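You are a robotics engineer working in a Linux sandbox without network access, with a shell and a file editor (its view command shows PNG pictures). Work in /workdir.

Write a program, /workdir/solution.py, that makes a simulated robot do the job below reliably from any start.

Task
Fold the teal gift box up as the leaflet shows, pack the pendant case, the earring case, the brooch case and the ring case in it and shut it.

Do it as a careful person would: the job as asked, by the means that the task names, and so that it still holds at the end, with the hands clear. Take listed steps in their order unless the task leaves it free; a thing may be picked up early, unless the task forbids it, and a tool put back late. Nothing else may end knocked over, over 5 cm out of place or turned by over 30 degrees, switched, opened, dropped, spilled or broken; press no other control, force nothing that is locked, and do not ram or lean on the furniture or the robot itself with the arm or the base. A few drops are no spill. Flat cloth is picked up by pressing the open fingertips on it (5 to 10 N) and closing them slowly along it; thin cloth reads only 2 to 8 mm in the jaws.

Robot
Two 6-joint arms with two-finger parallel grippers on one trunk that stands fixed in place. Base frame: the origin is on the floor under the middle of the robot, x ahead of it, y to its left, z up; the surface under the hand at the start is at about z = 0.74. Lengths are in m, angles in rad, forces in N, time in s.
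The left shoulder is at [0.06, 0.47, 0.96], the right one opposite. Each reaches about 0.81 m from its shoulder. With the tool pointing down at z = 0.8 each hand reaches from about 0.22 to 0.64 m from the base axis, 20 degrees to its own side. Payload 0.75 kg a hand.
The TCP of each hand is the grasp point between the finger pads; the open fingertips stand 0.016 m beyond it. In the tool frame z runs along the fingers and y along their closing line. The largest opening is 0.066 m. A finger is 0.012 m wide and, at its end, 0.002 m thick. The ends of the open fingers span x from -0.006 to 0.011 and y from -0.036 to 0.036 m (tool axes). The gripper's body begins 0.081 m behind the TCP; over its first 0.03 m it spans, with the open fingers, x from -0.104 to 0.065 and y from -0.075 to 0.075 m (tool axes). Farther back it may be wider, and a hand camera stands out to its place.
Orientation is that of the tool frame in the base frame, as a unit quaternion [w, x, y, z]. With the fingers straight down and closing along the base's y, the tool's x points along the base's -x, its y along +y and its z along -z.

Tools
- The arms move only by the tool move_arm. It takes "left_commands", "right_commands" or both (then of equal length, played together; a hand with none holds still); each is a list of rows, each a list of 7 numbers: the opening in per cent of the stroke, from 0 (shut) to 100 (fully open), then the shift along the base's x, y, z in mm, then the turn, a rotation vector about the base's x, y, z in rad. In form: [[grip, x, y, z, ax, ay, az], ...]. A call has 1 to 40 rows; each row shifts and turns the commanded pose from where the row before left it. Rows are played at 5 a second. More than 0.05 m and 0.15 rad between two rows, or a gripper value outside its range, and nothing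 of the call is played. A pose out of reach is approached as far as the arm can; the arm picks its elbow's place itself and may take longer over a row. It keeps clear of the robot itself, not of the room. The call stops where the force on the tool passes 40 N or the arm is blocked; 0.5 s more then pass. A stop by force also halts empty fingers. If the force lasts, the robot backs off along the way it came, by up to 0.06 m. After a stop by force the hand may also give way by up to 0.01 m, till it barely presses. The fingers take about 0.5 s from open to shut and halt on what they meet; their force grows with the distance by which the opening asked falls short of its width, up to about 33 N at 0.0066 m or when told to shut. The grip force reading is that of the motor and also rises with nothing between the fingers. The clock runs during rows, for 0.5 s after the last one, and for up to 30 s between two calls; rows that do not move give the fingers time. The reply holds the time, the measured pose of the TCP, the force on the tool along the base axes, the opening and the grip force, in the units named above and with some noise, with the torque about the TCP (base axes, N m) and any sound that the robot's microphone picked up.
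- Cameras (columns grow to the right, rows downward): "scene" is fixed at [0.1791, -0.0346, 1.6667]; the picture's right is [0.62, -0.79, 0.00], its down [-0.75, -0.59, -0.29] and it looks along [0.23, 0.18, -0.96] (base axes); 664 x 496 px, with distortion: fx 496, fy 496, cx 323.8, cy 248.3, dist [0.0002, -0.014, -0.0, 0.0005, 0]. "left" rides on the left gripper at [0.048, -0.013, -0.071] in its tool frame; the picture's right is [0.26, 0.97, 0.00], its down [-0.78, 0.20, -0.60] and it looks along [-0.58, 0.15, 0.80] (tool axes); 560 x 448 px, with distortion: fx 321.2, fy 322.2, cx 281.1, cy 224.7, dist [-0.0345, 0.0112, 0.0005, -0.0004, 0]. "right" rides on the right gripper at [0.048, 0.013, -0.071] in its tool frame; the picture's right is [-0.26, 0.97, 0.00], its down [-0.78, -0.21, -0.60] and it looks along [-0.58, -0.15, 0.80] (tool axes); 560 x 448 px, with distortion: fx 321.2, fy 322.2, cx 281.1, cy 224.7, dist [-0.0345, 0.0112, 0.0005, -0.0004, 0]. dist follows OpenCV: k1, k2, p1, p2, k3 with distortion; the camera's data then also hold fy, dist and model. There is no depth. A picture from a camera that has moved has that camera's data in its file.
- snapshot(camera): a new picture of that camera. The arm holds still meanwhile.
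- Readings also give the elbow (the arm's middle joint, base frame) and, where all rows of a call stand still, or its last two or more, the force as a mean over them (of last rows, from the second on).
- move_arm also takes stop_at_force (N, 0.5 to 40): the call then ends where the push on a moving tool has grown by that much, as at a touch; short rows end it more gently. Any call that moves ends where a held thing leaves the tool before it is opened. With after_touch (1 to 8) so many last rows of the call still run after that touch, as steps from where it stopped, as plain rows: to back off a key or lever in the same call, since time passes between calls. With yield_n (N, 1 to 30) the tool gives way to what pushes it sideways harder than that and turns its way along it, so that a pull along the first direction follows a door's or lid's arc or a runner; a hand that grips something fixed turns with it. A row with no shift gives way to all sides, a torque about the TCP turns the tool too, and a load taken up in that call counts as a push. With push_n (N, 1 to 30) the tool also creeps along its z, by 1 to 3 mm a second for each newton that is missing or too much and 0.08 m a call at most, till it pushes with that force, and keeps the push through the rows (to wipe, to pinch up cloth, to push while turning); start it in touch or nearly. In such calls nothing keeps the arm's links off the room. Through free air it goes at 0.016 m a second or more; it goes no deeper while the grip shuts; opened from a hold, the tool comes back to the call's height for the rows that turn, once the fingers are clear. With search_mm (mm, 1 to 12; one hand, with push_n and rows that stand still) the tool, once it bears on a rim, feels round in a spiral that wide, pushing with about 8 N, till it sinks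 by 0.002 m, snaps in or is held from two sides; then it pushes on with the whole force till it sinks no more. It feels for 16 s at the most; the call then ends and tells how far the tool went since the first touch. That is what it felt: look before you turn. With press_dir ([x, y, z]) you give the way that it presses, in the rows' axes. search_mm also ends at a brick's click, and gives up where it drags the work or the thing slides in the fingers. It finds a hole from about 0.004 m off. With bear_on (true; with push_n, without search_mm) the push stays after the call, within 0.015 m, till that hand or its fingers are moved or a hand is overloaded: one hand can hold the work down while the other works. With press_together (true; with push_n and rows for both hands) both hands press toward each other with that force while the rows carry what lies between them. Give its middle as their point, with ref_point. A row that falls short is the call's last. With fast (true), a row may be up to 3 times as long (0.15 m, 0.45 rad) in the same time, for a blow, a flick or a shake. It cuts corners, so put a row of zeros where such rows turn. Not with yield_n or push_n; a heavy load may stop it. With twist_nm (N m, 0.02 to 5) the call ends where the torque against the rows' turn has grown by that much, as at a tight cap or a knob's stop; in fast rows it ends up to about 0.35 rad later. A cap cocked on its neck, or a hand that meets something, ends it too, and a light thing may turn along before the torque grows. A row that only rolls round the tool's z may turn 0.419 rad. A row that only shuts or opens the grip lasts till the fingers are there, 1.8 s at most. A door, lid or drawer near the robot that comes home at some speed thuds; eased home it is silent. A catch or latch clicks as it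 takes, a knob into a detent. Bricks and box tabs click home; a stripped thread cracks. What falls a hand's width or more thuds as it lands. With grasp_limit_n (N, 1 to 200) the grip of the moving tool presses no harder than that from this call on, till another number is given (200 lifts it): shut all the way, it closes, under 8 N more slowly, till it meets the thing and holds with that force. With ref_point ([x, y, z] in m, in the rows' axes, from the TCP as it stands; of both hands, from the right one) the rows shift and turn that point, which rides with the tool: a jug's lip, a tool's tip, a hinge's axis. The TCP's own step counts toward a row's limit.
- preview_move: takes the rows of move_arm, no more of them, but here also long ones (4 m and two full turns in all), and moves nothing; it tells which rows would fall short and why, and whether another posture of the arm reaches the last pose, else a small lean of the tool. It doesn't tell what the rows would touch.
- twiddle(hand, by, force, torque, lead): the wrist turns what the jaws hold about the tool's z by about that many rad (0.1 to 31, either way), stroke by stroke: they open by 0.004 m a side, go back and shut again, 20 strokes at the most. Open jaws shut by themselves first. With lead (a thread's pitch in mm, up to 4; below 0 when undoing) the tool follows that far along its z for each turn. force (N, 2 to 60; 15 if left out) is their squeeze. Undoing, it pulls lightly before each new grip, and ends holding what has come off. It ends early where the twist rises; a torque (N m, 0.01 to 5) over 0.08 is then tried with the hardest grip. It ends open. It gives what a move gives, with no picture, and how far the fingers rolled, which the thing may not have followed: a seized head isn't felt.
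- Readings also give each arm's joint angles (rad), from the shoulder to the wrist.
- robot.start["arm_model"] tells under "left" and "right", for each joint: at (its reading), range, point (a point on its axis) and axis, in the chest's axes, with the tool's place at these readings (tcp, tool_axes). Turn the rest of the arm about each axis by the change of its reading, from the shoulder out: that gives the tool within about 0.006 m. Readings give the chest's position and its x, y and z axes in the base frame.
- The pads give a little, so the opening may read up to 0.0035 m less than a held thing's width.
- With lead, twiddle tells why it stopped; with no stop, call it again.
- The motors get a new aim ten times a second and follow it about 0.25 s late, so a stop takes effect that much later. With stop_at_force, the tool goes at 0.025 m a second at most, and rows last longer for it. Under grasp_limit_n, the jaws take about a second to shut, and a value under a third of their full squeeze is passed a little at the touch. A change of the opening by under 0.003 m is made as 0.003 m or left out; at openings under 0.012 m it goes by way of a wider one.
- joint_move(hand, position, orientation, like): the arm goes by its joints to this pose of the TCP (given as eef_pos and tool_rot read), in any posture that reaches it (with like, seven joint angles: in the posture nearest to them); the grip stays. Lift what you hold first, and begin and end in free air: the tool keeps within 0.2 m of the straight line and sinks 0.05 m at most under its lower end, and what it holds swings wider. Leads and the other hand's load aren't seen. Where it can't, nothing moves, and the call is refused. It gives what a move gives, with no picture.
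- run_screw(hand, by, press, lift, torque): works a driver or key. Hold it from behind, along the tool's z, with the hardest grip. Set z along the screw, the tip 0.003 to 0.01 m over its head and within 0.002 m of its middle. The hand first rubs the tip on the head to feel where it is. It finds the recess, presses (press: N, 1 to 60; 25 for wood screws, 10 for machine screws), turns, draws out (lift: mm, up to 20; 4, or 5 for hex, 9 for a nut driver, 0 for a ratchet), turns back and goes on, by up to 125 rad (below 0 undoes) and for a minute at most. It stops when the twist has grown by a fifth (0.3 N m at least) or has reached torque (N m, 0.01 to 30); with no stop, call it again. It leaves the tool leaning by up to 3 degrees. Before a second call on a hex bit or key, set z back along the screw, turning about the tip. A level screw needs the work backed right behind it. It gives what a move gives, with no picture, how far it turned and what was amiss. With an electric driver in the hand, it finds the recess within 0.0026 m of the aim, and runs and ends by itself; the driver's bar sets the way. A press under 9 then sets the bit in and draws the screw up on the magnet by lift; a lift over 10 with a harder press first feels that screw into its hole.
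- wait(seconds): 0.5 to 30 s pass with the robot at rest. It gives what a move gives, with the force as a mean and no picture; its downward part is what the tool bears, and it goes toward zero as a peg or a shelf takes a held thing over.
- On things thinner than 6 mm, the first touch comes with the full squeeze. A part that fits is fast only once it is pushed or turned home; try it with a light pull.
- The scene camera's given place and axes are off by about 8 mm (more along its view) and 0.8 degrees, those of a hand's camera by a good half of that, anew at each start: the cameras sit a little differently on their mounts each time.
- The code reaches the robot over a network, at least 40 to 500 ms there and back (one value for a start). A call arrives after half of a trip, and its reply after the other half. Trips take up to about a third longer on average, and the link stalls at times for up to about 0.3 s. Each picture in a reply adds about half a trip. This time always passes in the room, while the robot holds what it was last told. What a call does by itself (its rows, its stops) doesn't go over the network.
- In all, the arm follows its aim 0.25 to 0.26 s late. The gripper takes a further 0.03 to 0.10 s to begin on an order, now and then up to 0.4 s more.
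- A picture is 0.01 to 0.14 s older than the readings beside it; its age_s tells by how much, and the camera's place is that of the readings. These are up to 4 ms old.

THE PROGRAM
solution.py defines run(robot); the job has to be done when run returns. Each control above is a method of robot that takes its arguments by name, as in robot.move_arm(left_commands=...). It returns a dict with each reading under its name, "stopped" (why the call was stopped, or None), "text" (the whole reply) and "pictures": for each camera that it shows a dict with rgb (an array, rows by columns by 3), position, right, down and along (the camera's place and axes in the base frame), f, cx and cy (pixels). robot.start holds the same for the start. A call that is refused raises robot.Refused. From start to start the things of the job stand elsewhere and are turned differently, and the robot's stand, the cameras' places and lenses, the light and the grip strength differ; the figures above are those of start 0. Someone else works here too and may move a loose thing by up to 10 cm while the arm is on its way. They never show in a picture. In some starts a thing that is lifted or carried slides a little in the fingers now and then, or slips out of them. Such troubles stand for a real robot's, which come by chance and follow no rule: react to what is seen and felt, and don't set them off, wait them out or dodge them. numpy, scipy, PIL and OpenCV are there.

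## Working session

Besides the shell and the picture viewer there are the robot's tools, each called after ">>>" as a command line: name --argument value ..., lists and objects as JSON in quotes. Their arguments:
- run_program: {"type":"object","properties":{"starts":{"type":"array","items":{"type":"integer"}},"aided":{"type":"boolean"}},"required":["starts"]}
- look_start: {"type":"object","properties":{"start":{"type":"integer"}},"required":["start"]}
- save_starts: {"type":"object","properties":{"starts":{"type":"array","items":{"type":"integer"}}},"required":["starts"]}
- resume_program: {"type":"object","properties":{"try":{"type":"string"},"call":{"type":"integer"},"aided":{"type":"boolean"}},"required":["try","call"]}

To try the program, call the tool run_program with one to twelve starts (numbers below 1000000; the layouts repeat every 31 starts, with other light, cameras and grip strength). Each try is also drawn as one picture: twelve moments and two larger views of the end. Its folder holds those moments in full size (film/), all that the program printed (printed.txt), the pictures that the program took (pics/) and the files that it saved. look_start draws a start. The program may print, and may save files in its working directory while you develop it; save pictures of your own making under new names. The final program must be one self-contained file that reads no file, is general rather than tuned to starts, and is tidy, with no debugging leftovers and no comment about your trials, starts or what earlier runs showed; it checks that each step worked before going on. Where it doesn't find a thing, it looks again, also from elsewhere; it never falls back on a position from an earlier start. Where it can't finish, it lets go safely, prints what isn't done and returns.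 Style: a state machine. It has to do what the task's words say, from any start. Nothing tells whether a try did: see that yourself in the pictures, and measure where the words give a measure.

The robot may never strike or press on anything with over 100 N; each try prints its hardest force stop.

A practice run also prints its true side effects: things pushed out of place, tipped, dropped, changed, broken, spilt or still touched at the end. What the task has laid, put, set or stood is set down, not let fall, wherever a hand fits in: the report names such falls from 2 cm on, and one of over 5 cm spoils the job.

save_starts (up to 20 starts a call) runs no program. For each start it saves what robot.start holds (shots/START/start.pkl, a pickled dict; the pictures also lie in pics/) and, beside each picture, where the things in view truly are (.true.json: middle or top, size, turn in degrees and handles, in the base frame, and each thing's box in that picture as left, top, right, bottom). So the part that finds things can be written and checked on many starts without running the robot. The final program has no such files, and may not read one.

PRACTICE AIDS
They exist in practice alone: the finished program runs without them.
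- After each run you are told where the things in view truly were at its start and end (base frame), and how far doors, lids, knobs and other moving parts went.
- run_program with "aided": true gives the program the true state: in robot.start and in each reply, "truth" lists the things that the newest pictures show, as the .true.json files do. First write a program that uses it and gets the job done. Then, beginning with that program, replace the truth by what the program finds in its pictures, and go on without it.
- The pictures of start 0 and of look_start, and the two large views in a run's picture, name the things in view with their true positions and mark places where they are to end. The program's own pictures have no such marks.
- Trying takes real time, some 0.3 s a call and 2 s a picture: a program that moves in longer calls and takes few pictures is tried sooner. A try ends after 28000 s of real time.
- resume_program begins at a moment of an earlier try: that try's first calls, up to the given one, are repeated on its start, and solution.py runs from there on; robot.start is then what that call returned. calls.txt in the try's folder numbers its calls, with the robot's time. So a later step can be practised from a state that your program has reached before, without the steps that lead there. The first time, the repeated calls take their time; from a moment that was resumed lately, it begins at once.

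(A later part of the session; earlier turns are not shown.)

View /workdir/v/m0.png

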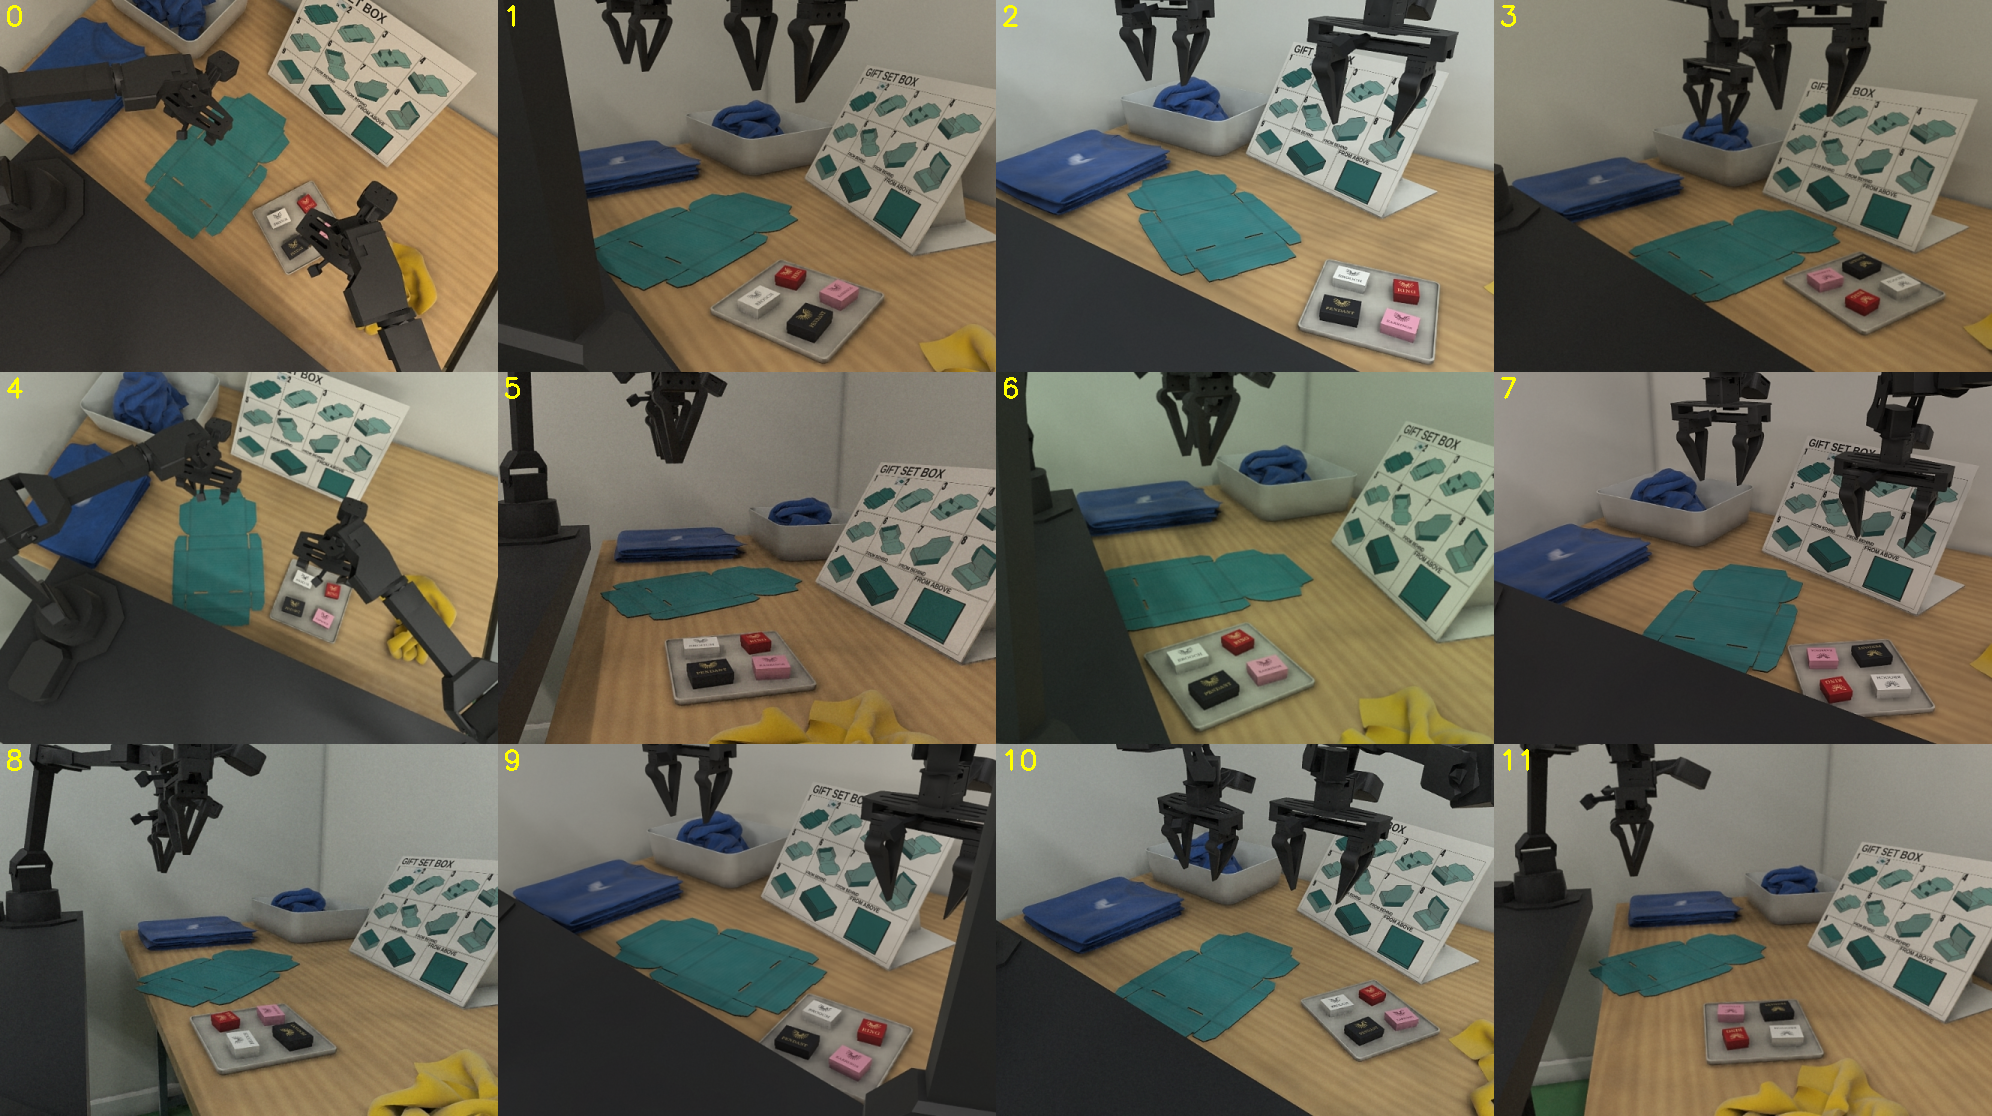

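View /workdir/v/m12.png

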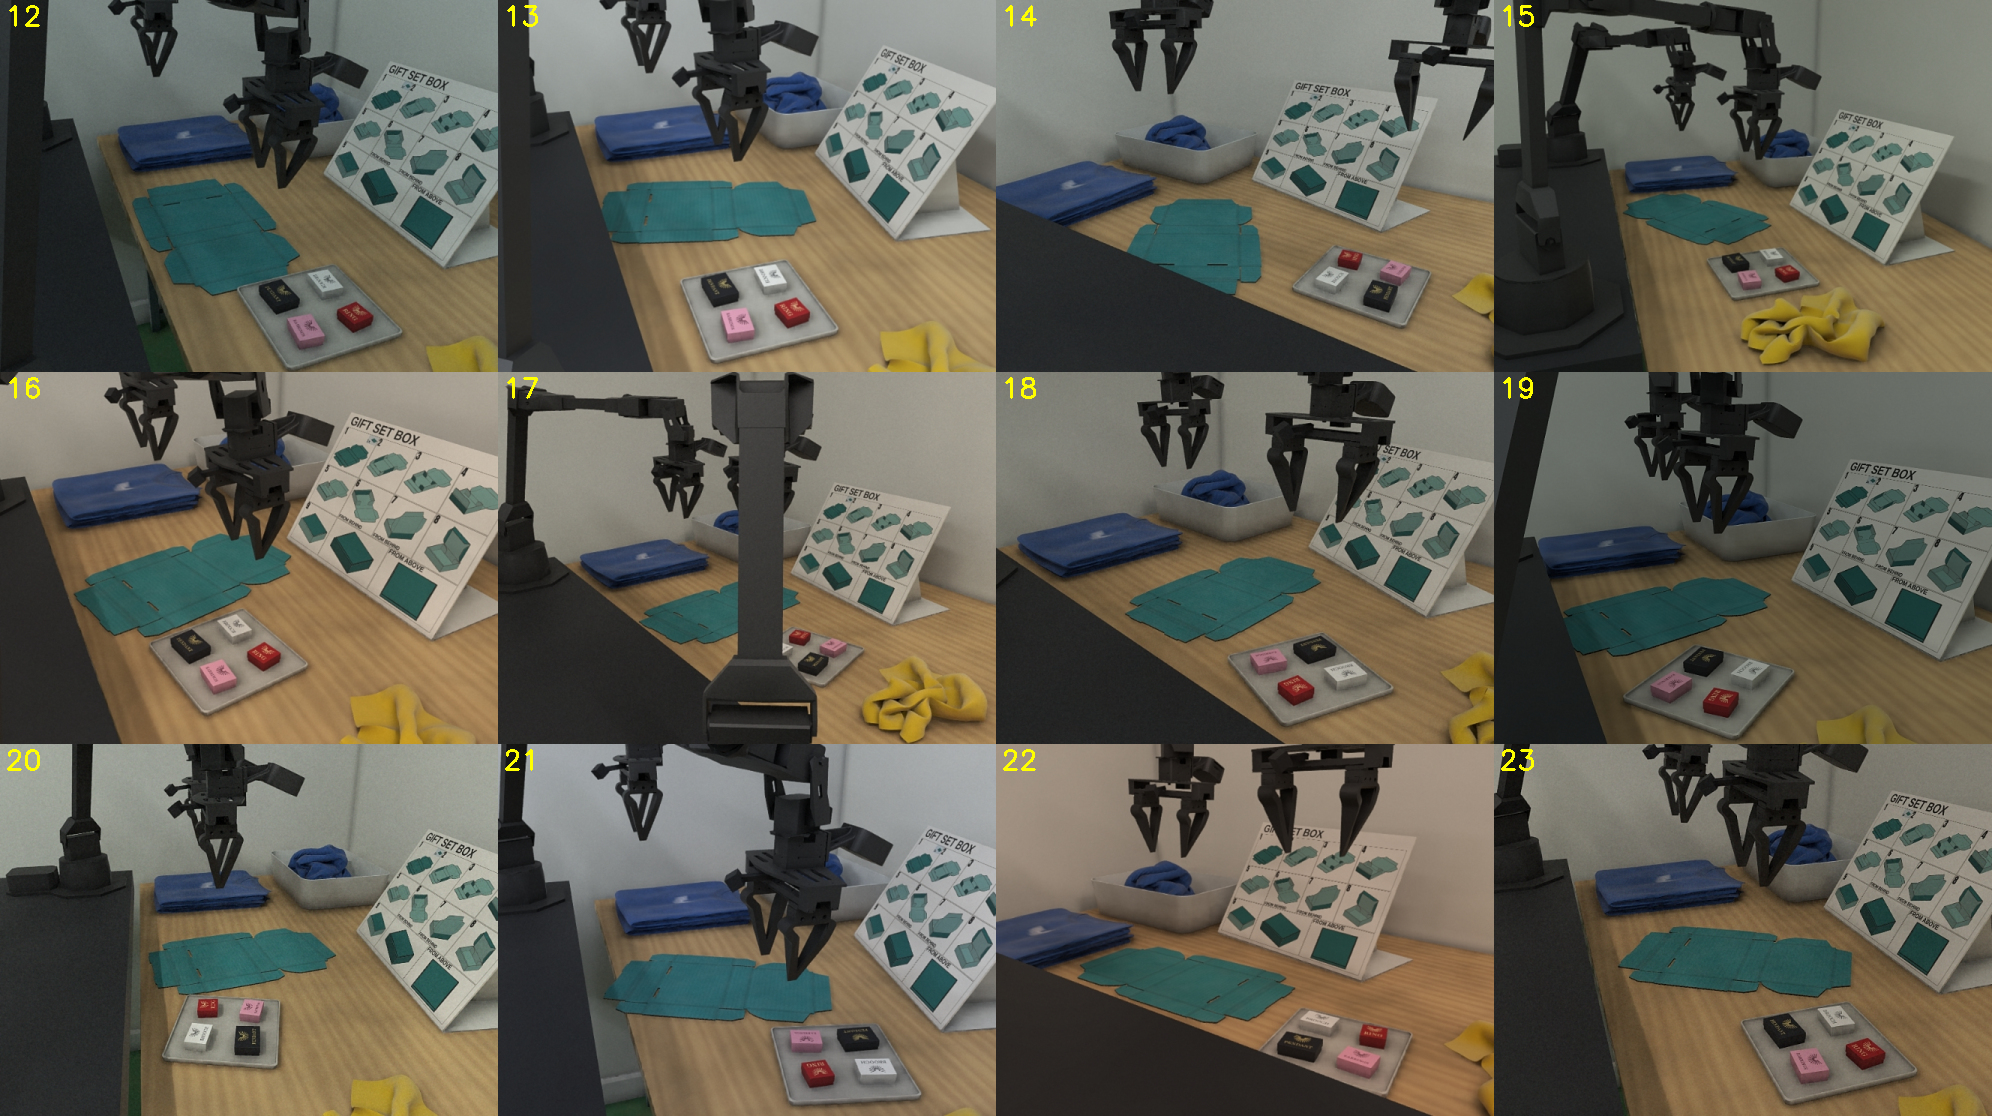

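View /workdir/v/m24.png

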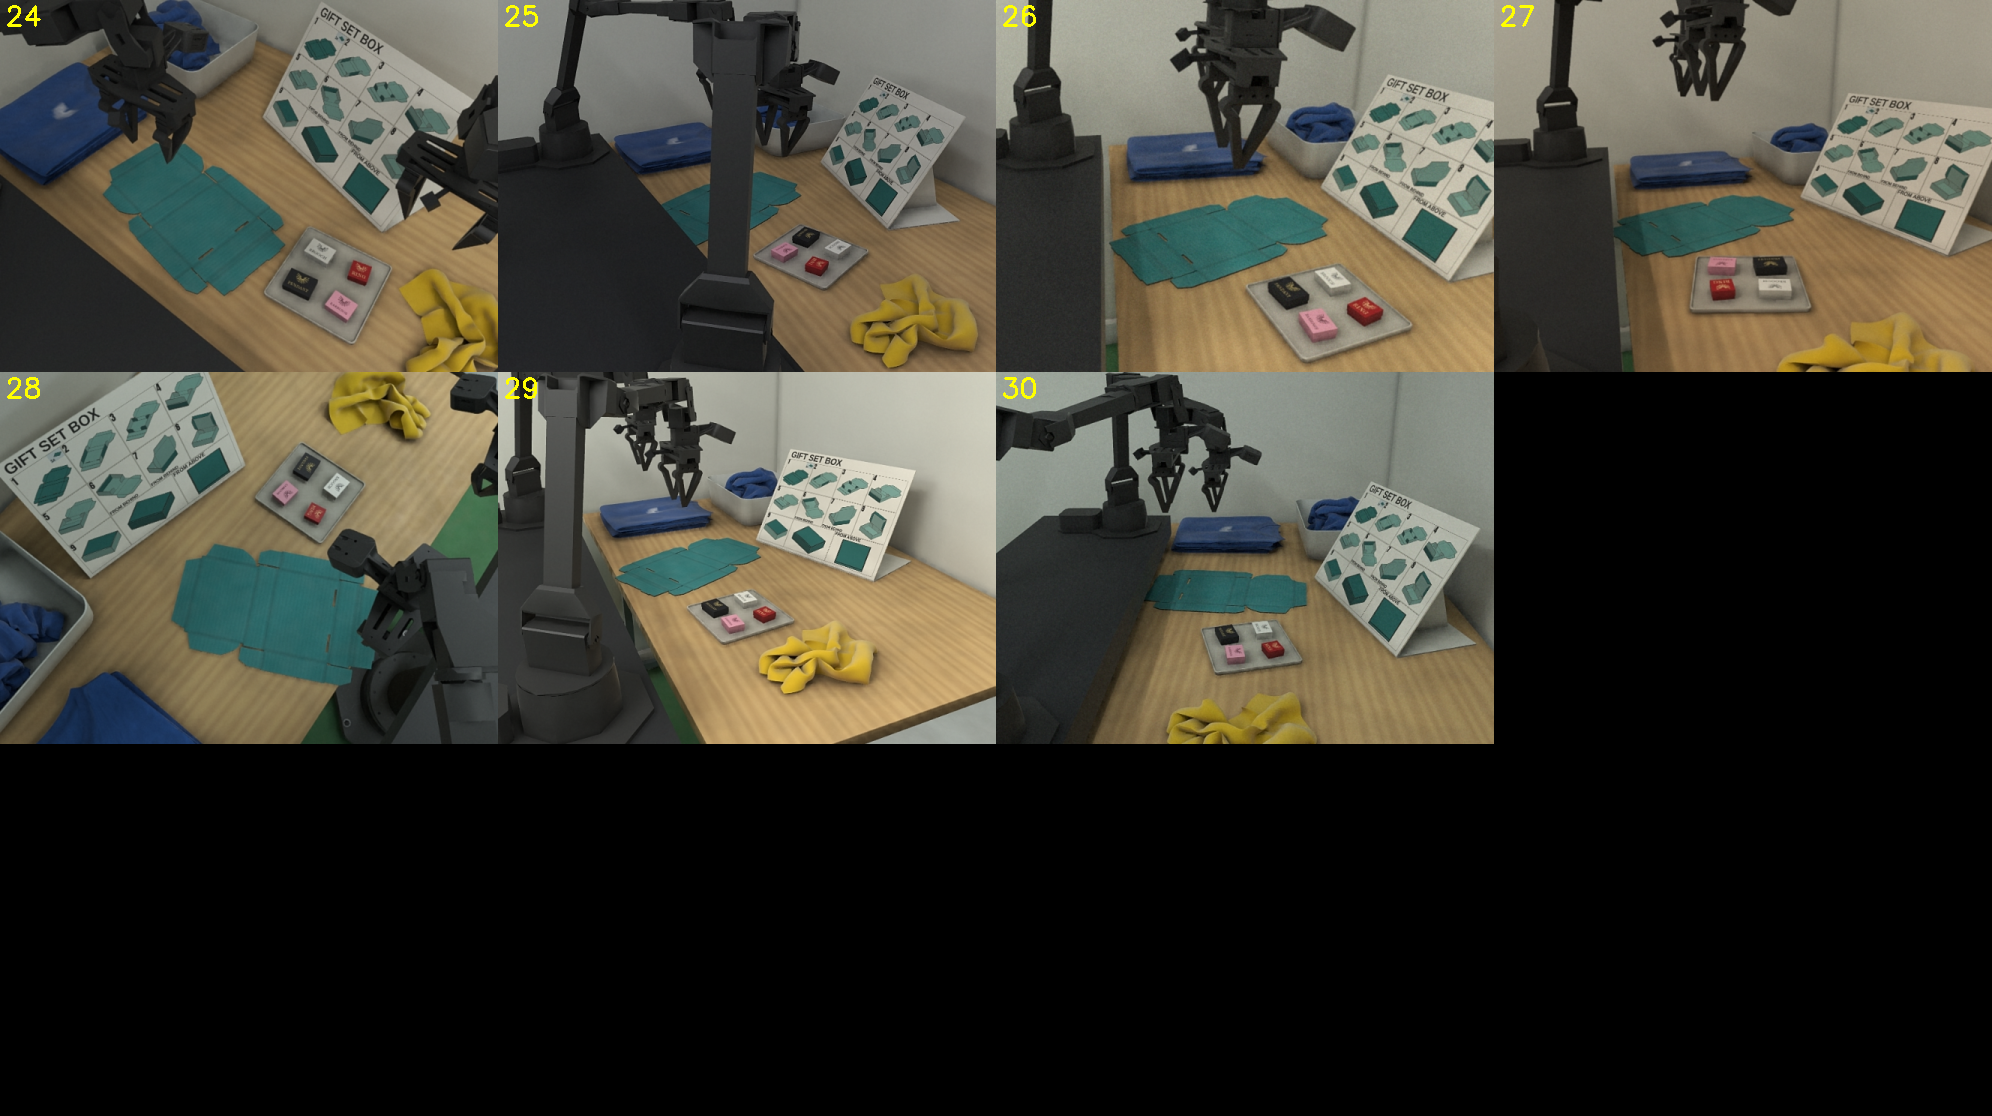

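```bash
cd /workdir; python3 - <<'E'
import json,glob, numpy as np, collections, pickle
acc=collections.defaultdict(list)
for i in range(31):
    T={}
    for c in ('scene','left','right'):
        for t in json.load(open(f'/workdir/shots/{i}/pics/000_{c}.true.json'))['things']: T[t['name']]=t
    b=T['teal gift box']
    c=np.array(b['centre'])
    # frame: X along width (right side +), Y to the lid
    ya=np.radians(b['yaw'])
    if 'teal gift box lid' in T:
        d=np.array(T['teal gift box lid']['centre'])-c
        ya=np.arctan2(d[1],d[0])-np.pi/2
    R=np.array([[np.cos(ya),-np.sin(ya),0],[np.sin(ya),np.cos(ya),0],[0,0,1]])
    for n,t in T.items():
        if 'pivot' in t:
            acc[n].append(np.r_[R.T@(np.array(t['centre'])-c),R.T@(np.array(t['pivot'])-c),R.T@np.array(t['axis']),t['shut_open'],t['now'], R.T@(np.array(t['handles'][0])-c) if 'handles' in t else [np.nan]*3])
        if n=='teal gift box inside': acc[n].append(R.T@(np.array(t['top'])-c))
    s=pickle.load(open(f'shots/{i}/start.pkl','rb'))
    print(i,s['left_eef_pos'],s['right_eef_pos'],s['chest position'],np.round(s['pictures']['scene']['position'],2),s['pictures']['scene']['f'],s['pictures']['left']['f'],s['pictures']['left']['rgb'].shape)
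np.set_printoptions(precision=4,suppress=True,linewidth=200)
for n,a in acc.items(): print(n,len(a),np.nanmean(a,0))
E
```

```text
0 [0.3851, 0.2467, 0.9722] [0.3363, -0.1109, 0.9938] [0.0001, -0.0001, 0.96] [ 0.18 -0.03  1.67] 496.0 321.2 (448, 560, 3)
1 [0.2874, 0.0409, 1.0722] [0.3276, -0.2598, 1.0682] [-0.0, -0.0001, 0.9601] [ 0.04 -0.67  1.15] 678.7 321.2 (448, 560, 3)
2 [0.3164, 0.1593, 1.0626] [0.326, -0.139, 1.0499] [-0.0001, 0.0001, 0.96] [-0.2  -0.34  1.22] 678.7 321.2 (448, 560, 3)
3 [0.4163, 0.2568, 0.9813] [0.2863, -0.0471, 1.0653] [0.0, -0.0001, 0.9601] [-0.14 -0.4   1.15] 678.7 321.2 (448, 560, 3)
4 [0.4205, 0.2842, 0.9736] [0.3529, -0.0249, 0.9718] [0.0001, -0.0, 0.96] [0.07 0.04 1.68] 467.2 321.2 (448, 560, 3)
5 [0.3462, 0.236, 1.0315] [0.3392, -0.1018, 1.0372] [0.0, 0.0001, 0.96] [ 0.3  -0.65  1.04] 623.5 321.2 (448, 560, 3)
6 [0.3786, 0.1769, 1.0035] [0.2668, -0.1147, 1.064] [0.0001, -0.0001, 0.9601] [ 0.1  -0.67  1.18] 678.7 321.2 (448, 560, 3)
7 [0.3399, 0.1009, 1.0427] [0.3926, -0.1424, 0.978] [0.0, -0.0001, 0.96] [-0.27 -0.31  1.23] 678.7 321.2 (448, 560, 3)
8 [0.339, 0.1025, 0.994] [0.3249, -0.1408, 1.0364] [-0.0003, -0.0002, 0.9601] [ 0.19 -0.72  1.04] 542.8 321.2 (448, 560, 3)
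9 [0.2886, 0.0285, 1.0652] [0.3221, -0.3177, 1.0116] [-0.0, -0.0001, 0.9601] [-0.18 -0.53  1.23] 678.7 321.2 (448, 560, 3)
10 [0.3357, 0.1132, 1.022] [0.3352, -0.1144, 1.045] [-0.0001, -0.0001, 0.9599] [-0.17 -0.4   1.26] 622.3 321.2 (448, 560, 3)
11 [0.3353, 0.1139, 1.0438] [0.3214, -0.149, 1.0327] [-0.0, -0.0, 0.9599] [ 0.32 -0.77  1.13] 560.2 321.2 (448, 560, 3)
12 [0.283, 0.0666, 1.0685] [0.3778, -0.1794, 0.9734] [-0.0, 0.0001, 0.96] [ 0.12 -0.69  1.21] 646.2 321.2 (448, 560, 3)
13 [0.2791, 0.0799, 1.0547] [0.3247, -0.1407, 0.9931] [-0.0001, 0.0001, 0.9601] [ 0.11 -0.7   1.21] 678.7 321.2 (448, 560, 3)
14 [0.2772, 0.0875, 1.0646] [0.4187, -0.2769, 1.0265] [0.0001, -0.0001, 0.96] [-0.21 -0.4   1.15] 595.6 321.2 (448, 560, 3)
15 [0.348, 0.0669, 1.0059] [0.4086, -0.3331, 1.0233] [-0.0001, 0.0001, 0.9601] [ 0.14 -1.15  1.22] 678.7 321.2 (448, 560, 3)
16 [0.3444, 0.0833, 1.0276] [0.375, -0.1839, 0.9743] [0.0001, 0.0001, 0.9599] [ 0.12 -0.67  1.24] 678.7 321.2 (448, 560, 3)
17 [0.3214, 0.1483, 1.0305] [0.3347, -0.116, 1.0494] [0.0, -0.0001, 0.9599] [-0.19 -0.79  1.25] 678.7 321.2 (448, 560, 3)
18 [0.4183, 0.2939, 1.018] [0.3449, -0.0796, 1.0179] [-0.0001, -0.0002, 0.9601] [-0.1  -0.43  1.17] 678.7 321.2 (448, 560, 3)
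19 [0.3872, 0.2628, 1.0133] [0.3492, -0.0564, 0.996] [0.0001, 0.0001, 0.96] [ 0.11 -0.64  1.11] 678.7 321.2 (448, 560, 3)
20 [0.3342, 0.1173, 1.0332] [0.3251, -0.14, 1.0312] [0.0001, -0.0001, 0.9599] [ 0.23 -0.71  1.19] 558.8 321.2 (448, 560, 3)
21 [0.2848, 0.0568, 1.0624] [0.3787, -0.2681, 0.9703] [0.0001, -0.0002, 0.9601] [ 0.16 -0.73  1.19] 671.2 321.2 (448, 560, 3)
22 [0.3738, 0.2509, 1.0057] [0.2852, -0.053, 1.0451] [-0.0, -0.0, 0.9599] [-0.23 -0.32  1.1 ] 678.7 321.2 (448, 560, 3)
23 [0.3467, 0.0707, 1.0227] [0.3626, -0.2083, 1.0099] [-0.0001, 0.0001, 0.9601] [ 0.15 -0.72  1.16] 678.7 321.2 (448, 560, 3)
24 [0.2792, 0.0805, 1.0765] [0.4184, -0.2837, 1.0382] [0.0001, 0.0, 0.9599] [-0.01 -0.3   1.53] 621.3 321.2 (448, 560, 3)
25 [0.339, 0.1023, 1.0216] [0.3226, -0.1447, 1.0257] [-0.0001, 0.0001, 0.9601] [-0.14 -0.86  1.34] 678.7 321.2 (448, 560, 3)
26 [0.371, 0.1936, 1.0257] [0.3278, -0.1338, 1.0276] [0.0, -0.0001, 0.9599] [ 0.2  -0.61  1.18] 641.7 321.2 (448, 560, 3)
27 [0.326, 0.1382, 1.0401] [0.3146, -0.1629, 1.0645] [-0.0, 0.0001, 0.9601] [ 0.17 -0.77  1.1 ] 610.6 321.2 (448, 560, 3)
28 [0.329, 0.1325, 1.044] [0.3216, -0.1491, 1.055] [0.0, 0.0001, 0.9598] [0.42 0.35 1.7 ] 633.0 321.2 (448, 560, 3)
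29 [0.3252, 0.1412, 1.044] [0.3291, -0.1305, 1.0281] [0.0002, 0.0, 0.96] [ 0.04 -1.07  1.3 ] 678.7 321.2 (448, 560, 3)
30 [0.3463, 0.2345, 0.9797] [0.2792, -0.0784, 1.0682] [-0.0, -0.0, 0.9599] [ 0.42 -1.    1.32] 678.7 321.2 (448, 560, 3)
teal gift box inside 31 [0.     0.0016 0.002 ]
teal gift box back wall 31 [-0.0001  0.0867  0.     -0.      0.0666  0.      1.0005  0.0006  0.     90.      0.      0.         nan     nan     nan]
teal gift box left side 28 [-0.1065 -0.      0.     -0.0864 -0.      0.     -0.0005  1.0007  0.     90.      0.      0.         nan     nan     nan]
teal gift box front wall 29 [ 0.0002 -0.0868  0.      0.0001 -0.0666  0.     -1.0006 -0.0004  0.     90.      0.      0.         nan     nan     nan]
teal gift box right side 27 [ 0.1066 -0.      0.      0.0864  0.0002  0.      0.0002 -1.0007  0.     90.      0.      0.         nan     nan     nan]
teal gift box left back ear 18 [-0.1061  0.0863  0.     -0.1071  0.0632  0.      0.9999 -0.0006  0.     90.      0.      0.     -0.0978  0.1027  0.    ]
teal gift box wall top 27 [ 0.0001 -0.1104  0.      0.0001 -0.1067  0.     -1.0006 -0.0007  0.     90.      0.      0.         nan     nan     nan]
teal gift box right back ear 22 [ 0.1061  0.0861  0.      0.1072  0.0633  0.      1.0009  0.0008  0.     90.      0.      0.      0.1022  0.1028  0.    ]
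teal gift box left front ear 23 [-0.1063 -0.0883  0.     -0.1071 -0.0632  0.     -1.0007 -0.0008  0.     90.      0.      0.     -0.098  -0.1071  0.    ]
teal gift box lid 10 [ 0.      0.1684  0.      0.0001  0.1068  0.      0.9994 -0.0011  0.     90.      0.      0.         nan     nan     nan]
teal gift box inner wall 25 [ 0.0002 -0.1332  0.      0.0002 -0.1135  0.     -1.0008 -0.001   0.     90.      0.      0.      0.0003 -0.1447  0.    ]
teal gift box right front ear 22 [ 0.1066 -0.088   0.      0.1075 -0.0631  0.     -1.001  -0.0016  0.     90.      0.      0.      0.1024 -0.1069  0.    ]
teal gift box left lid wing 7 [-0.0968  0.1709  0.     -0.0819  0.1683  0.      0.0004  0.9993  0.     90.      0.      0.     -0.1059  0.1797  0.    ]
teal gift box right lid wing 7 [ 0.0964  0.1711  0.      0.0817  0.1683  0.      0.0008 -0.9993  0.     90.      0.      0.      0.1056  0.1798  0.    ]
teal gift box lid flap 3 [-0.0004  0.2459  0.     -0.0004  0.2301  0.      0.9992  0.001   0.     90.      0.      0.     -0.0003  0.2539  0.    ]<stdin>:22: RuntimeWarning: Mean of empty slice
```

```bash
cd /workdir; cat > lib.py <<'E'
import numpy as np, cv2, json, pickle
from scipy.spatial.transform import Rotation as Rot
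def K(p): return np.array([[p['f'],0,p['cx']],[0,p.get('fy',p['f']),p['cy']],[0,0,1.]])
def camR(p): return np.array([p['right'],p['down'],p['along']],float).T
def rays(p,uv):
    n=cv2.undistortPoints(np.asarray(uv,float).reshape(-1,1,2),K(p),np.array(p['dist'],float)).reshape(-1,2)
    return np.c_[n,np.ones(len(n))]@camR(p).T
def onplane(p,uv,z):
    d=rays(p,uv); o=np.array(p['position']); return o+d*((z-o[2])/d[:,2:3])
def project(p,P):
    Q=(np.asarray(P,float).reshape(-1,3)-np.array(p['position']))@camR(p)
    return cv2.projectPoints(Q,np.zeros(3),np.zeros(3),K(p),np.array(p['dist'],float))[0].reshape(-1,2)
def start(i): return pickle.load(open(f'/workdir/shots/{i}/start.pkl','rb'))
def truth(i):
    T={}
    for c in ('scene','left','right'):
        for t in json.load(open(f'/workdir/shots/{i}/pics/000_{c}.true.json'))['things']: T[t['name']]=t
    return T
E
python3 -c "
from lib import *
p=start(0)['pictures']['scene']
print(onplane(p,[(357,98),(517,222),(98,205),(193,75),(260,80),(20,172),(600,490),(664,380)],0.74))
print(onplane(p,[(635,97)],0.95))
"
cat > solution.py <<'E'
import numpy as np, cv2
from scipy.spatial.transform import Rotation as Rot
def q2R(q): return Rot.from_quat([q[1],q[2],q[3],q[0]]).as_matrix()
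def R2q(R):
    q=Rot.from_matrix(R).as_quat(); return [q[3],q[0],q[1],q[2]]
def run(robot):
    st=robot.start
    cmd={h:[np.array(st[h+'_eef_pos']),q2R(st[h+'_tool_rot'])] for h in ('left','right')}
    def go(h,p,R,g=100):
        p=np.array(p); dp=p-cmd[h][0]; dr=Rot.from_matrix(R@cmd[h][1].T).as_rotvec()
        n=int(max(1,np.ceil(np.linalg.norm(dp)/0.03),np.ceil(np.linalg.norm(dr)/0.12)))
        r=robot.move_arm(**{h+'_commands':[[g,*(dp/n*1000),*(dr/n)]]*n})
        cmd[h]=[p,R]
        print(r['text']); print(list(r['pictures'].keys()), [k for k in r])
        return r
    D=np.diag([-1.,1,-1])
    def ori(yaw,pitch): return Rot.from_euler('z',yaw,degrees=True).as_matrix()@Rot.from_euler('y',-pitch,degrees=True).as_matrix()@D
    go('right',[0.45,-0.05,0.98],ori(0,15))
    robot.snapshot(camera='right')
    go('right',[0.55,0.04,0.95],ori(0,15))
    robot.snapshot(camera='right')
    go('right',[0.55,-0.08,0.95],ori(0,15))
    robot.snapshot(camera='right')
    go('right',[0.35,-0.2,1.0],ori(0,0))
    go('left',[0.33,0.236,0.95],ori(0,0))
    robot.snapshot(camera='left')
    go('left',[0.33,0.236,0.95],ori(0,-30))
    robot.snapshot(camera='left')
    robot.snapshot(camera='scene')
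E
```

```text
[[ 0.71562549  0.29438386  0.74      ]
 [ 0.68401502 -0.1270205   0.74      ]
 [ 0.19607597  0.55560522  0.74      ]
 [ 0.54070868  0.61283077  0.74      ]
 [ 0.62141084  0.48862993  0.74      ]
 [ 0.1481606   0.73566923  0.74      ]
 [ 0.35474792 -0.49485287  0.74      ]
 [ 0.58747263 -0.49785678  0.74      ]]
[[ 0.88302997 -0.14507975  0.95      ]]
```

>>> run_program --starts '[0]' --aided true

```text
start 0: the program ran to its end; ended at 13 s after 12 calls; force stops 0; side effects: none; picture: runs/003_start0/film.png
truly, at the start (base frame, m): teal gift box middle [0.368, 0.236, 0.741], turned -91.0 degrees; pendant case middle [0.354, -0.055, 0.752], turned -20.0 degrees; teal gift box inside top [0.369, 0.236, 0.743], turned -91.0 degrees; earring case middle [0.428, -0.088, 0.752], turned -30.0 degrees; brooch case middle [0.386, 0.018, 0.752], turned -27.0 degrees; ring case middle [0.461, -0.015, 0.752], turned -16.0 degrees; teal gift box back wall middle [0.454, 0.235, 0.741], turned to -0.0 degrees (shut 90.0, open 0.0); teal gift box left side middle [0.369, 0.343, 0.741], turned to 0.0 degrees (shut 90.0, open 0.0); teal gift box front wall middle [0.281, 0.237, 0.741], turned to -0.0 degrees (shut 90.0, open 0.0); teal gift box right side middle [0.366, 0.13, 0.741], turned to 0.0 degrees (shut 90.0, open 0.0); teal gift box left back ear middle [0.455, 0.342, 0.741], turned to 0.0 degrees (shut 90.0, open 0.0); teal gift box wall top middle [0.257, 0.238, 0.741], turned to -0.0 degrees (shut 90.0, open 0.0); teal gift box right back ear middle [0.452, 0.129, 0.741], turned to 0.0 degrees (shut 90.0, open 0.0); order tray middle [0.406, -0.035, 0.744], turned -24.0 degrees; teal gift box left front ear middle [0.281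, 0.344, 0.741], turned to -0.0 degrees (shut 90.0, open 0.0); teal gift box lid middle [0.536, 0.235, 0.741], turned to -0.0 degrees (shut 90.0, open 0.0)
truly, at the end (base frame, m): teal gift box middle [0.368, 0.236, 0.741], turned -91.0 degrees; pendant case middle [0.354, -0.055, 0.752], turned -20.0 degrees; teal gift box inside top [0.369, 0.236, 0.743], turned -91.0 degrees; earring case middle [0.428, -0.088, 0.752], turned -30.0 degrees; brooch case middle [0.386, 0.018, 0.752], turned -27.0 degrees; ring case middle [0.461, -0.015, 0.752], turned -16.0 degrees; teal gift box front wall middle [0.281, 0.237, 0.741], turned to -0.0 degrees (shut 90.0, open 0.0); teal gift box wall top middle [0.257, 0.238, 0.741], turned to -0.0 degrees (shut 90.0, open 0.0); teal gift box inner wall middle [0.234, 0.238, 0.741], turned to 0.0 degrees (shut 90.0, open 0.0); teal gift box left side middle [0.369, 0.343, 0.741], turned to 0.0 degrees (shut 90.0, open 0.0); teal gift box right side middle [0.366, 0.13, 0.741], turned to 0.0 degrees (shut 90.0, open 0.0); teal gift box left front ear middle [0.281, 0.344, 0.741], turned to -0.0 degrees (shut 90.0, open 0.0); teal gift box right front ear middle [0.278, 0.131, 0.741], turned to -0.0 degrees (shut 90.0, open 0.0); teal gift box back wall middle [0.454, 0.235, 0.741], turned to -0.0 degrees (shut 90.0, open 0.0); teal gift box left back ear middle [0.455, 0.342, 0.741], turned to 0.0 degrees (shut 90.0, open 0.0); teal gift box right back ear middle [0.452, 0.129, 0.741], turned to 0.0 degrees (shut 90.0, open 0.0)
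truly, parts that move: teal gift box back wall turns from 90 (shut) to 0 (open) degrees: -0 at the start, -0 to -0 on the way, -0 at the end; teal gift box left side turns from 90 (shut) to 0 (open) degrees: 0 at the start, 0 to 0 on the way, 0 at the end; teal gift box front wall turns from 90 (shut) to 0 (open) degrees: -0 at the start, -0 to -0 on the way, -0 at the end; teal gift box right side turns from 90 (shut) to 0 (open) degrees: 0 at the start, 0 to 0 on the way, 0 at the end; teal gift box left back ear turns from 90 (shut) to 0 (open) degrees: 0 at the start, 0 to 0 on the way, 0 at the end; teal gift box wall top turns from 90 (shut) to 0 (open) degrees: -0 at the start, -0 to -0 on the way, -0 at the end; teal gift box right back ear turns from 90 (shut) to 0 (open) degrees: 0 at the start, 0 to 0 on the way, 0 at the end; teal gift box left front ear turns from 90 (shut) to 0 (open) degrees: -0 at the start, -0 to -0 on the way, -0 at the end
 position', 'chest axes', 'truth', 'pictures']
clock: 10.1
left_eef_pos: [0.3322, 0.2377, 0.9436]
left_tool_rot: [-0.006, 0.001, 1.0, 0.007]
left_ft_force: [4.8, -4.0, 0.4]
left_ft_torque: [0.08, 0.1, -0.08]
left_gripper_width: 0.066
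left_gripper_force: 0.1
left_joint angles: [0.709, 0.079, 0.0, 1.871, -0.002, 1.211, 0.705]
left_elbow: [0.1231, 0.4161, 1.254]
right_eef_pos: [0.2771, -0.2678, 1.0259]
right_tool_rot: [0.0, 0.0, 1.0, -0.001]
right_ft_force: [3.8, 1.9, 0.3]
right_ft_torque: [0.03, -0.11, 0.04]
right_gripper_width: 0.066
right_gripper_force: 0.0
right_joint angles: [0.75, -0.197, 0.0, 1.904, 0.0, 1.436, 0.75]
right_elbow: [0.0598, -0.4701, 1.2659]
left joints allow a turn about the tool's z of: [3.665, -2.269]
chest position: [0.0001, -0.0001, 0.96]
chest axes: [[1.0, 0.0, 0.0], [0.0, 1.0, 0.0], [0.0, 0.0, 1.0]]
[] ['stopped', 'text', 'clock', 'left_eef_pos', 'left_tool_rot', 'left_ft_force', 'left_ft_torque', 'left_gripper_width', 'left_gripper_force', 'left_joint angles', 'left_elbow', 'right_eef_pos', 'right_tool_rot', 'right_ft_force', 'right_ft_torque', 'right_gripper_width', 'right_gripper_force', 'right_joint angles', 'right_elbow', "left joints allow a turn about the tool's z of", 'chest position', 'chest axes', 'truth', 'pictures']
clock: 12.4
left_eef_pos: [0.3278, 0.2378, 0.9535]
left_tool_rot: [-0.25, -0.001, 0.968, -0.002]
left_ft_force: [-5.8, 3.4, -1.0]
left_ft_torque: [-0.04, -0.07, 0.03]
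left_gripper_width: 0.066
left_gripper_force: 0.1
left_joint angles: [0.565, 0.312, 0.0, 1.595, 0.269, 1.669, 0.534]
left_elbow: [0.1859, 0.39, 1.2271]
right_eef_pos: [0.2766, -0.268, 1.0257]
right_tool_rot: [0.0, 0.0, 1.0, -0.001]
right_ft_force: [3.5, 2.6, 0.6]
right_ft_torque: [0.04, -0.05, 0.05]
right_gripper_width: 0.066
right_gripper_force: 0.1
right_joint angles: [0.75, -0.199, 0.0, 1.904, 0.0, 1.436, 0.75]
right_elbow: [0.059, -0.471, 1.2662]
left joints allow a turn about the tool's z of: [3.491, -2.443]
chest position: [0.0001, -0.0001, 0.96]
chest axes: [[1.0, 0.0, 0.0], [0.0, 1.0, 0.0], [0.0, 0.0, 1.0]]
[] ['stopped', 'text', 'clock', 'left_eef_pos', 'left_tool_rot', 'left_ft_force', 'left_ft_torque', 'left_gripper_width', 'left_gripper_force', 'left_joint angles', 'left_elbow', 'right_eef_pos', 'right_tool_rot', 'right_ft_force', 'right_ft_torque', 'right_gripper_width', 'right_gripper_force', 'right_joint angles', 'right_elbow', "left joints allow a turn about the tool's z of", 'chest position', 'chest axes', 'truth', 'pictures']
```

```bash
cd /workdir; ls -R runs/003_start0; cat runs/003_start0/calls.txt; head -30 runs/003_start0/printed.txt
```

```text
runs/003_start0:
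calls.txt
film
film.png
pics
printed.txt
solution.py

runs/003_start0/film:
00_0s.png
01_0s.png
02_6s.png
03_6s.png
04_6s.png
05_12s.png
06_12s.png
07_13s.png
08_13s.png
09_13s.png
10_13s.png
11_13s.png

runs/003_start0/pics:
000_left.json
000_left.png
000_right.json
000_right.png
000_scene.json
000_scene.png
002_right.json
002_right.png
004_right.json
004_right.png
007_right.json
007_right.png
010_left.json
010_left.png
013_left.json
013_left.png
014_scene.json
014_scene.png
1 1.9 s move_arm
2 2.2 s snapshot
3 3.6 s move_arm
4 3.9 s snapshot
5 5.8 s move_arm
6 6.1 s snapshot
7 8.7 s move_arm
8 10.1 s move_arm
9 10.4 s snapshot
10 12.4 s move_arm
11 12.7 s snapshot
12 13.1 s snapshot
clock: 1.9
left_eef_pos: [0.3851, 0.247, 0.9722]
left_tool_rot: [-0.005, 0.0, 1.0, 0.004]
left_ft_force: [0.9, -1.1, 0.4]
left_ft_torque: [0.0, 0.0, -0.02]
left_gripper_width: 0.066
left_gripper_force: 0.0
left_joint angles: [0.602, 0.159, 0.0, 1.665, -0.002, 1.33, 0.602]
left_elbow: [0.148, 0.41, 1.2471]
right_eef_pos: [0.4479, -0.0487, 0.9816]
right_tool_rot: [0.128, -0.002, 0.992, 0.002]
right_ft_force: [-6.0, -6.6, -3.0]
right_ft_torque: [0.03, 0.01, 0.05]
right_gripper_width: 0.066
right_gripper_force: 0.0
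right_joint angles: [0.895, 0.707, 0.0, 0.78, -0.197, 1.491, 0.89]
right_elbow: [0.2101, -0.2831, 1.15]
right joints allow a turn about the tool's z of: [2.094, -3.84]
chest position: [0.0001, -0.0001, 0.96]
chest axes: [[1.0, 0.0, 0.0], [0.0, 1.0, 0.0], [0.0, 0.0, 1.0]]
[] ['stopped', 'text', 'clock', 'left_eef_pos', 'left_tool_rot', 'left_ft_force', 'left_ft_torque', 'left_gripper_width', 'left_gripper_force', 'left_joint angles', 'left_elbow', 'right_eef_pos', 'right_tool_rot', 'right_ft_force', 'right_ft_torque', 'right_gripper_width', 'right_gripper_force', 'right_joint angles', 'right_elbow', "right joints allow a turn about the tool's z of", 'chest position', 'chest axes', 'truth', 'pictures']
clock: 3.6
left_eef_pos: [0.385, 0.2469, 0.9721]
left_tool_rot: [-0.005, 0.0, 1.0, 0.004]
left_ft_force: [-0.1, 0.4, 0.1]
left_ft_torque: [-0.04, 0.03, -0.01]
left_gripper_width: 0.066
left_gripper_force: 0.0
left_joint angles: [0.602, 0.159, 0.0, 1.665, -0.002, 1.33, 0.602]
left_elbow: [0.1469, 0.41, 1.2471]
```

View /workdir/runs/003_start0/film.png

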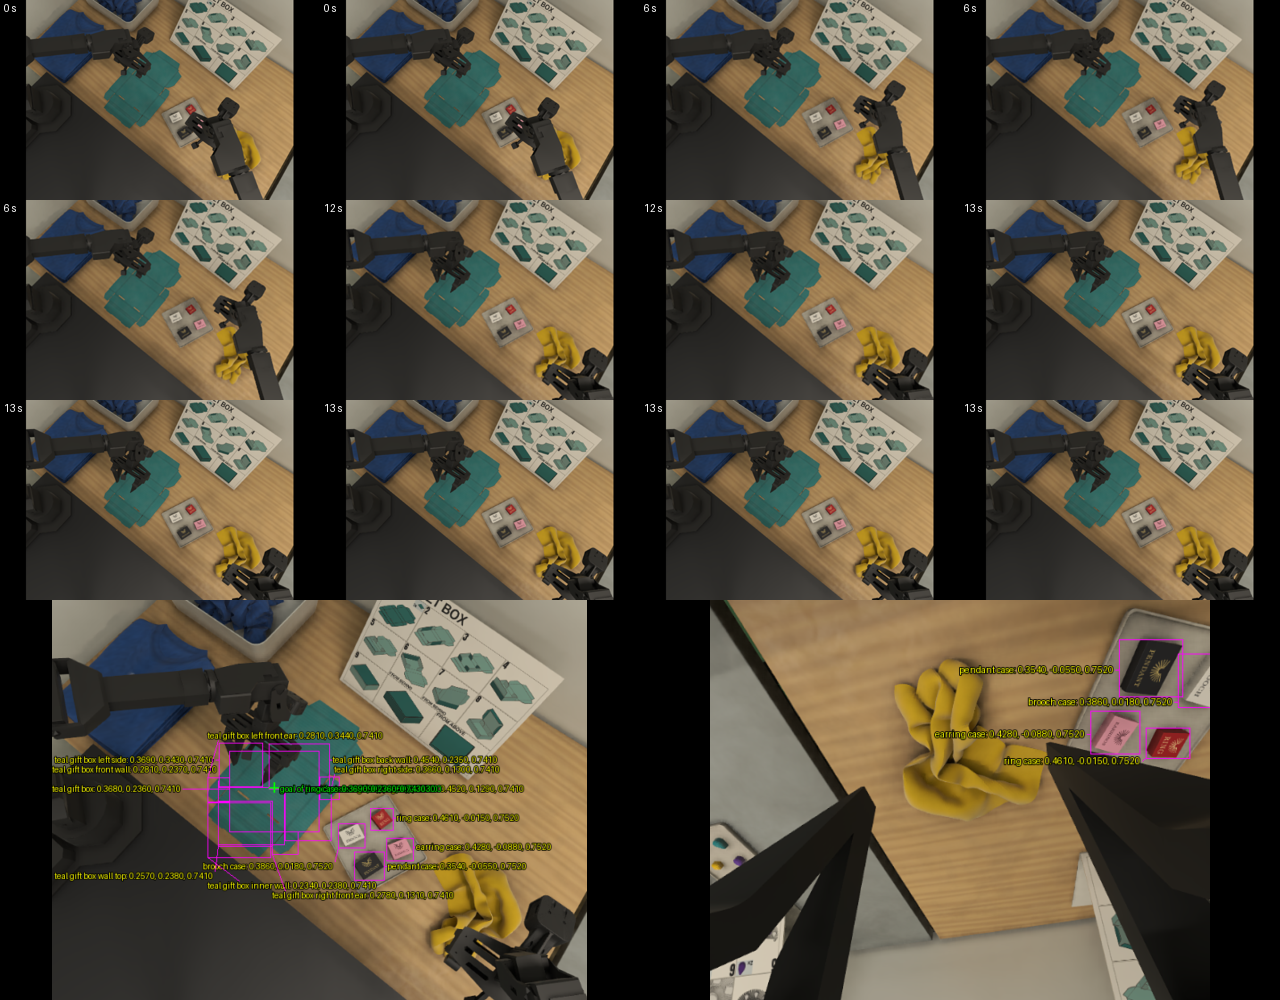

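```bash
cd /workdir; cat > mont.py <<'E'
import sys,cv2,numpy as np,os
def mont(files,out,cols=3,scale=1.0,rot=False):
    ims=[]
    for f in files:
        im=cv2.imread(f) if isinstance(f,str) else f
        if rot and isinstance(f,str) and 'scene' not in f and '/film/' not in f: im=cv2.rotate(im,cv2.ROTATE_180)
        h=int(448*scale); w=int(600*scale)
        s=min(h/im.shape[0],w/im.shape[1]); im=cv2.resize(im,None,fx=s,fy=s,interpolation=cv2.INTER_AREA if s<1 else cv2.INTER_CUBIC)
        c=np.zeros((h,w,3),np.uint8); c[:im.shape[0],:im.shape[1]]=im[:h,:w]
        if isinstance(f,str): cv2.putText(c,os.path.basename(f)[:-4],(4,16),0,0.55,(0,255,255),1)
        ims.append(c)
    while len(ims)%cols: ims.append(np.zeros_like(ims[0]))
    cv2.imwrite(out,np.vstack([np.hstack(ims[i:i+cols]) for i in range(0,len(ims),cols)]))
if __name__=='__main__':
    mont(sys.argv[4:],sys.argv[1],int(sys.argv[2]),float(sys.argv[3]))
E
python3 mont.py v/a.png 3 1 runs/003_start0/pics/00[247]*.png runs/003_start0/pics/01*.png; grep -E "right_eef|stop|short" runs/003_start0/printed.txt | cut -c1-200
```

```text
right_eef_pos: [0.4479, -0.0487, 0.9816]
[] ['stopped', 'text', 'clock', 'left_eef_pos', 'left_tool_rot', 'left_ft_force', 'left_ft_torque', 'left_gripper_width', 'left_gripper_force', 'left_joint angles', 'left_elbow', 'right_eef_pos', 'rig
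right_eef_pos: [0.4713, -0.0293, 0.9699]
right hand out of reach, approached as far as the arm can: row 2 (row 2: the arm is stretched; short by 0.024 m and 0.0 rad)
[] ['stopped', 'text', 'clock', 'left_eef_pos', 'left_tool_rot', 'left_ft_force', 'left_ft_torque', 'left_gripper_width', 'left_gripper_force', 'left_joint angles', 'left_elbow', 'right_eef_pos', 'rig
right_eef_pos: [0.4711, -0.1494, 0.9574]
[] ['stopped', 'text', 'clock', 'left_eef_pos', 'left_tool_rot', 'left_ft_force', 'left_ft_torque', 'left_gripper_width', 'left_gripper_force', 'left_joint angles', 'left_elbow', 'right_eef_pos', 'rig
right_eef_pos: [0.2791, -0.2672, 1.0262]
[] ['stopped', 'text', 'clock', 'left_eef_pos', 'left_tool_rot', 'left_ft_force', 'left_ft_torque', 'left_gripper_width', 'left_gripper_force', 'left_joint angles', 'left_elbow', 'right_eef_pos', 'rig
right_eef_pos: [0.2771, -0.2678, 1.0259]
[] ['stopped', 'text', 'clock', 'left_eef_pos', 'left_tool_rot', 'left_ft_force', 'left_ft_torque', 'left_gripper_width', 'left_gripper_force', 'left_joint angles', 'left_elbow', 'right_eef_pos', 'rig
right_eef_pos: [0.2766, -0.268, 1.0257]
[] ['stopped', 'text', 'clock', 'left_eef_pos', 'left_tool_rot', 'left_ft_force', 'left_ft_torque', 'left_gripper_width', 'left_gripper_force', 'left_joint angles', 'left_elbow', 'right_eef_pos', 'rig
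```

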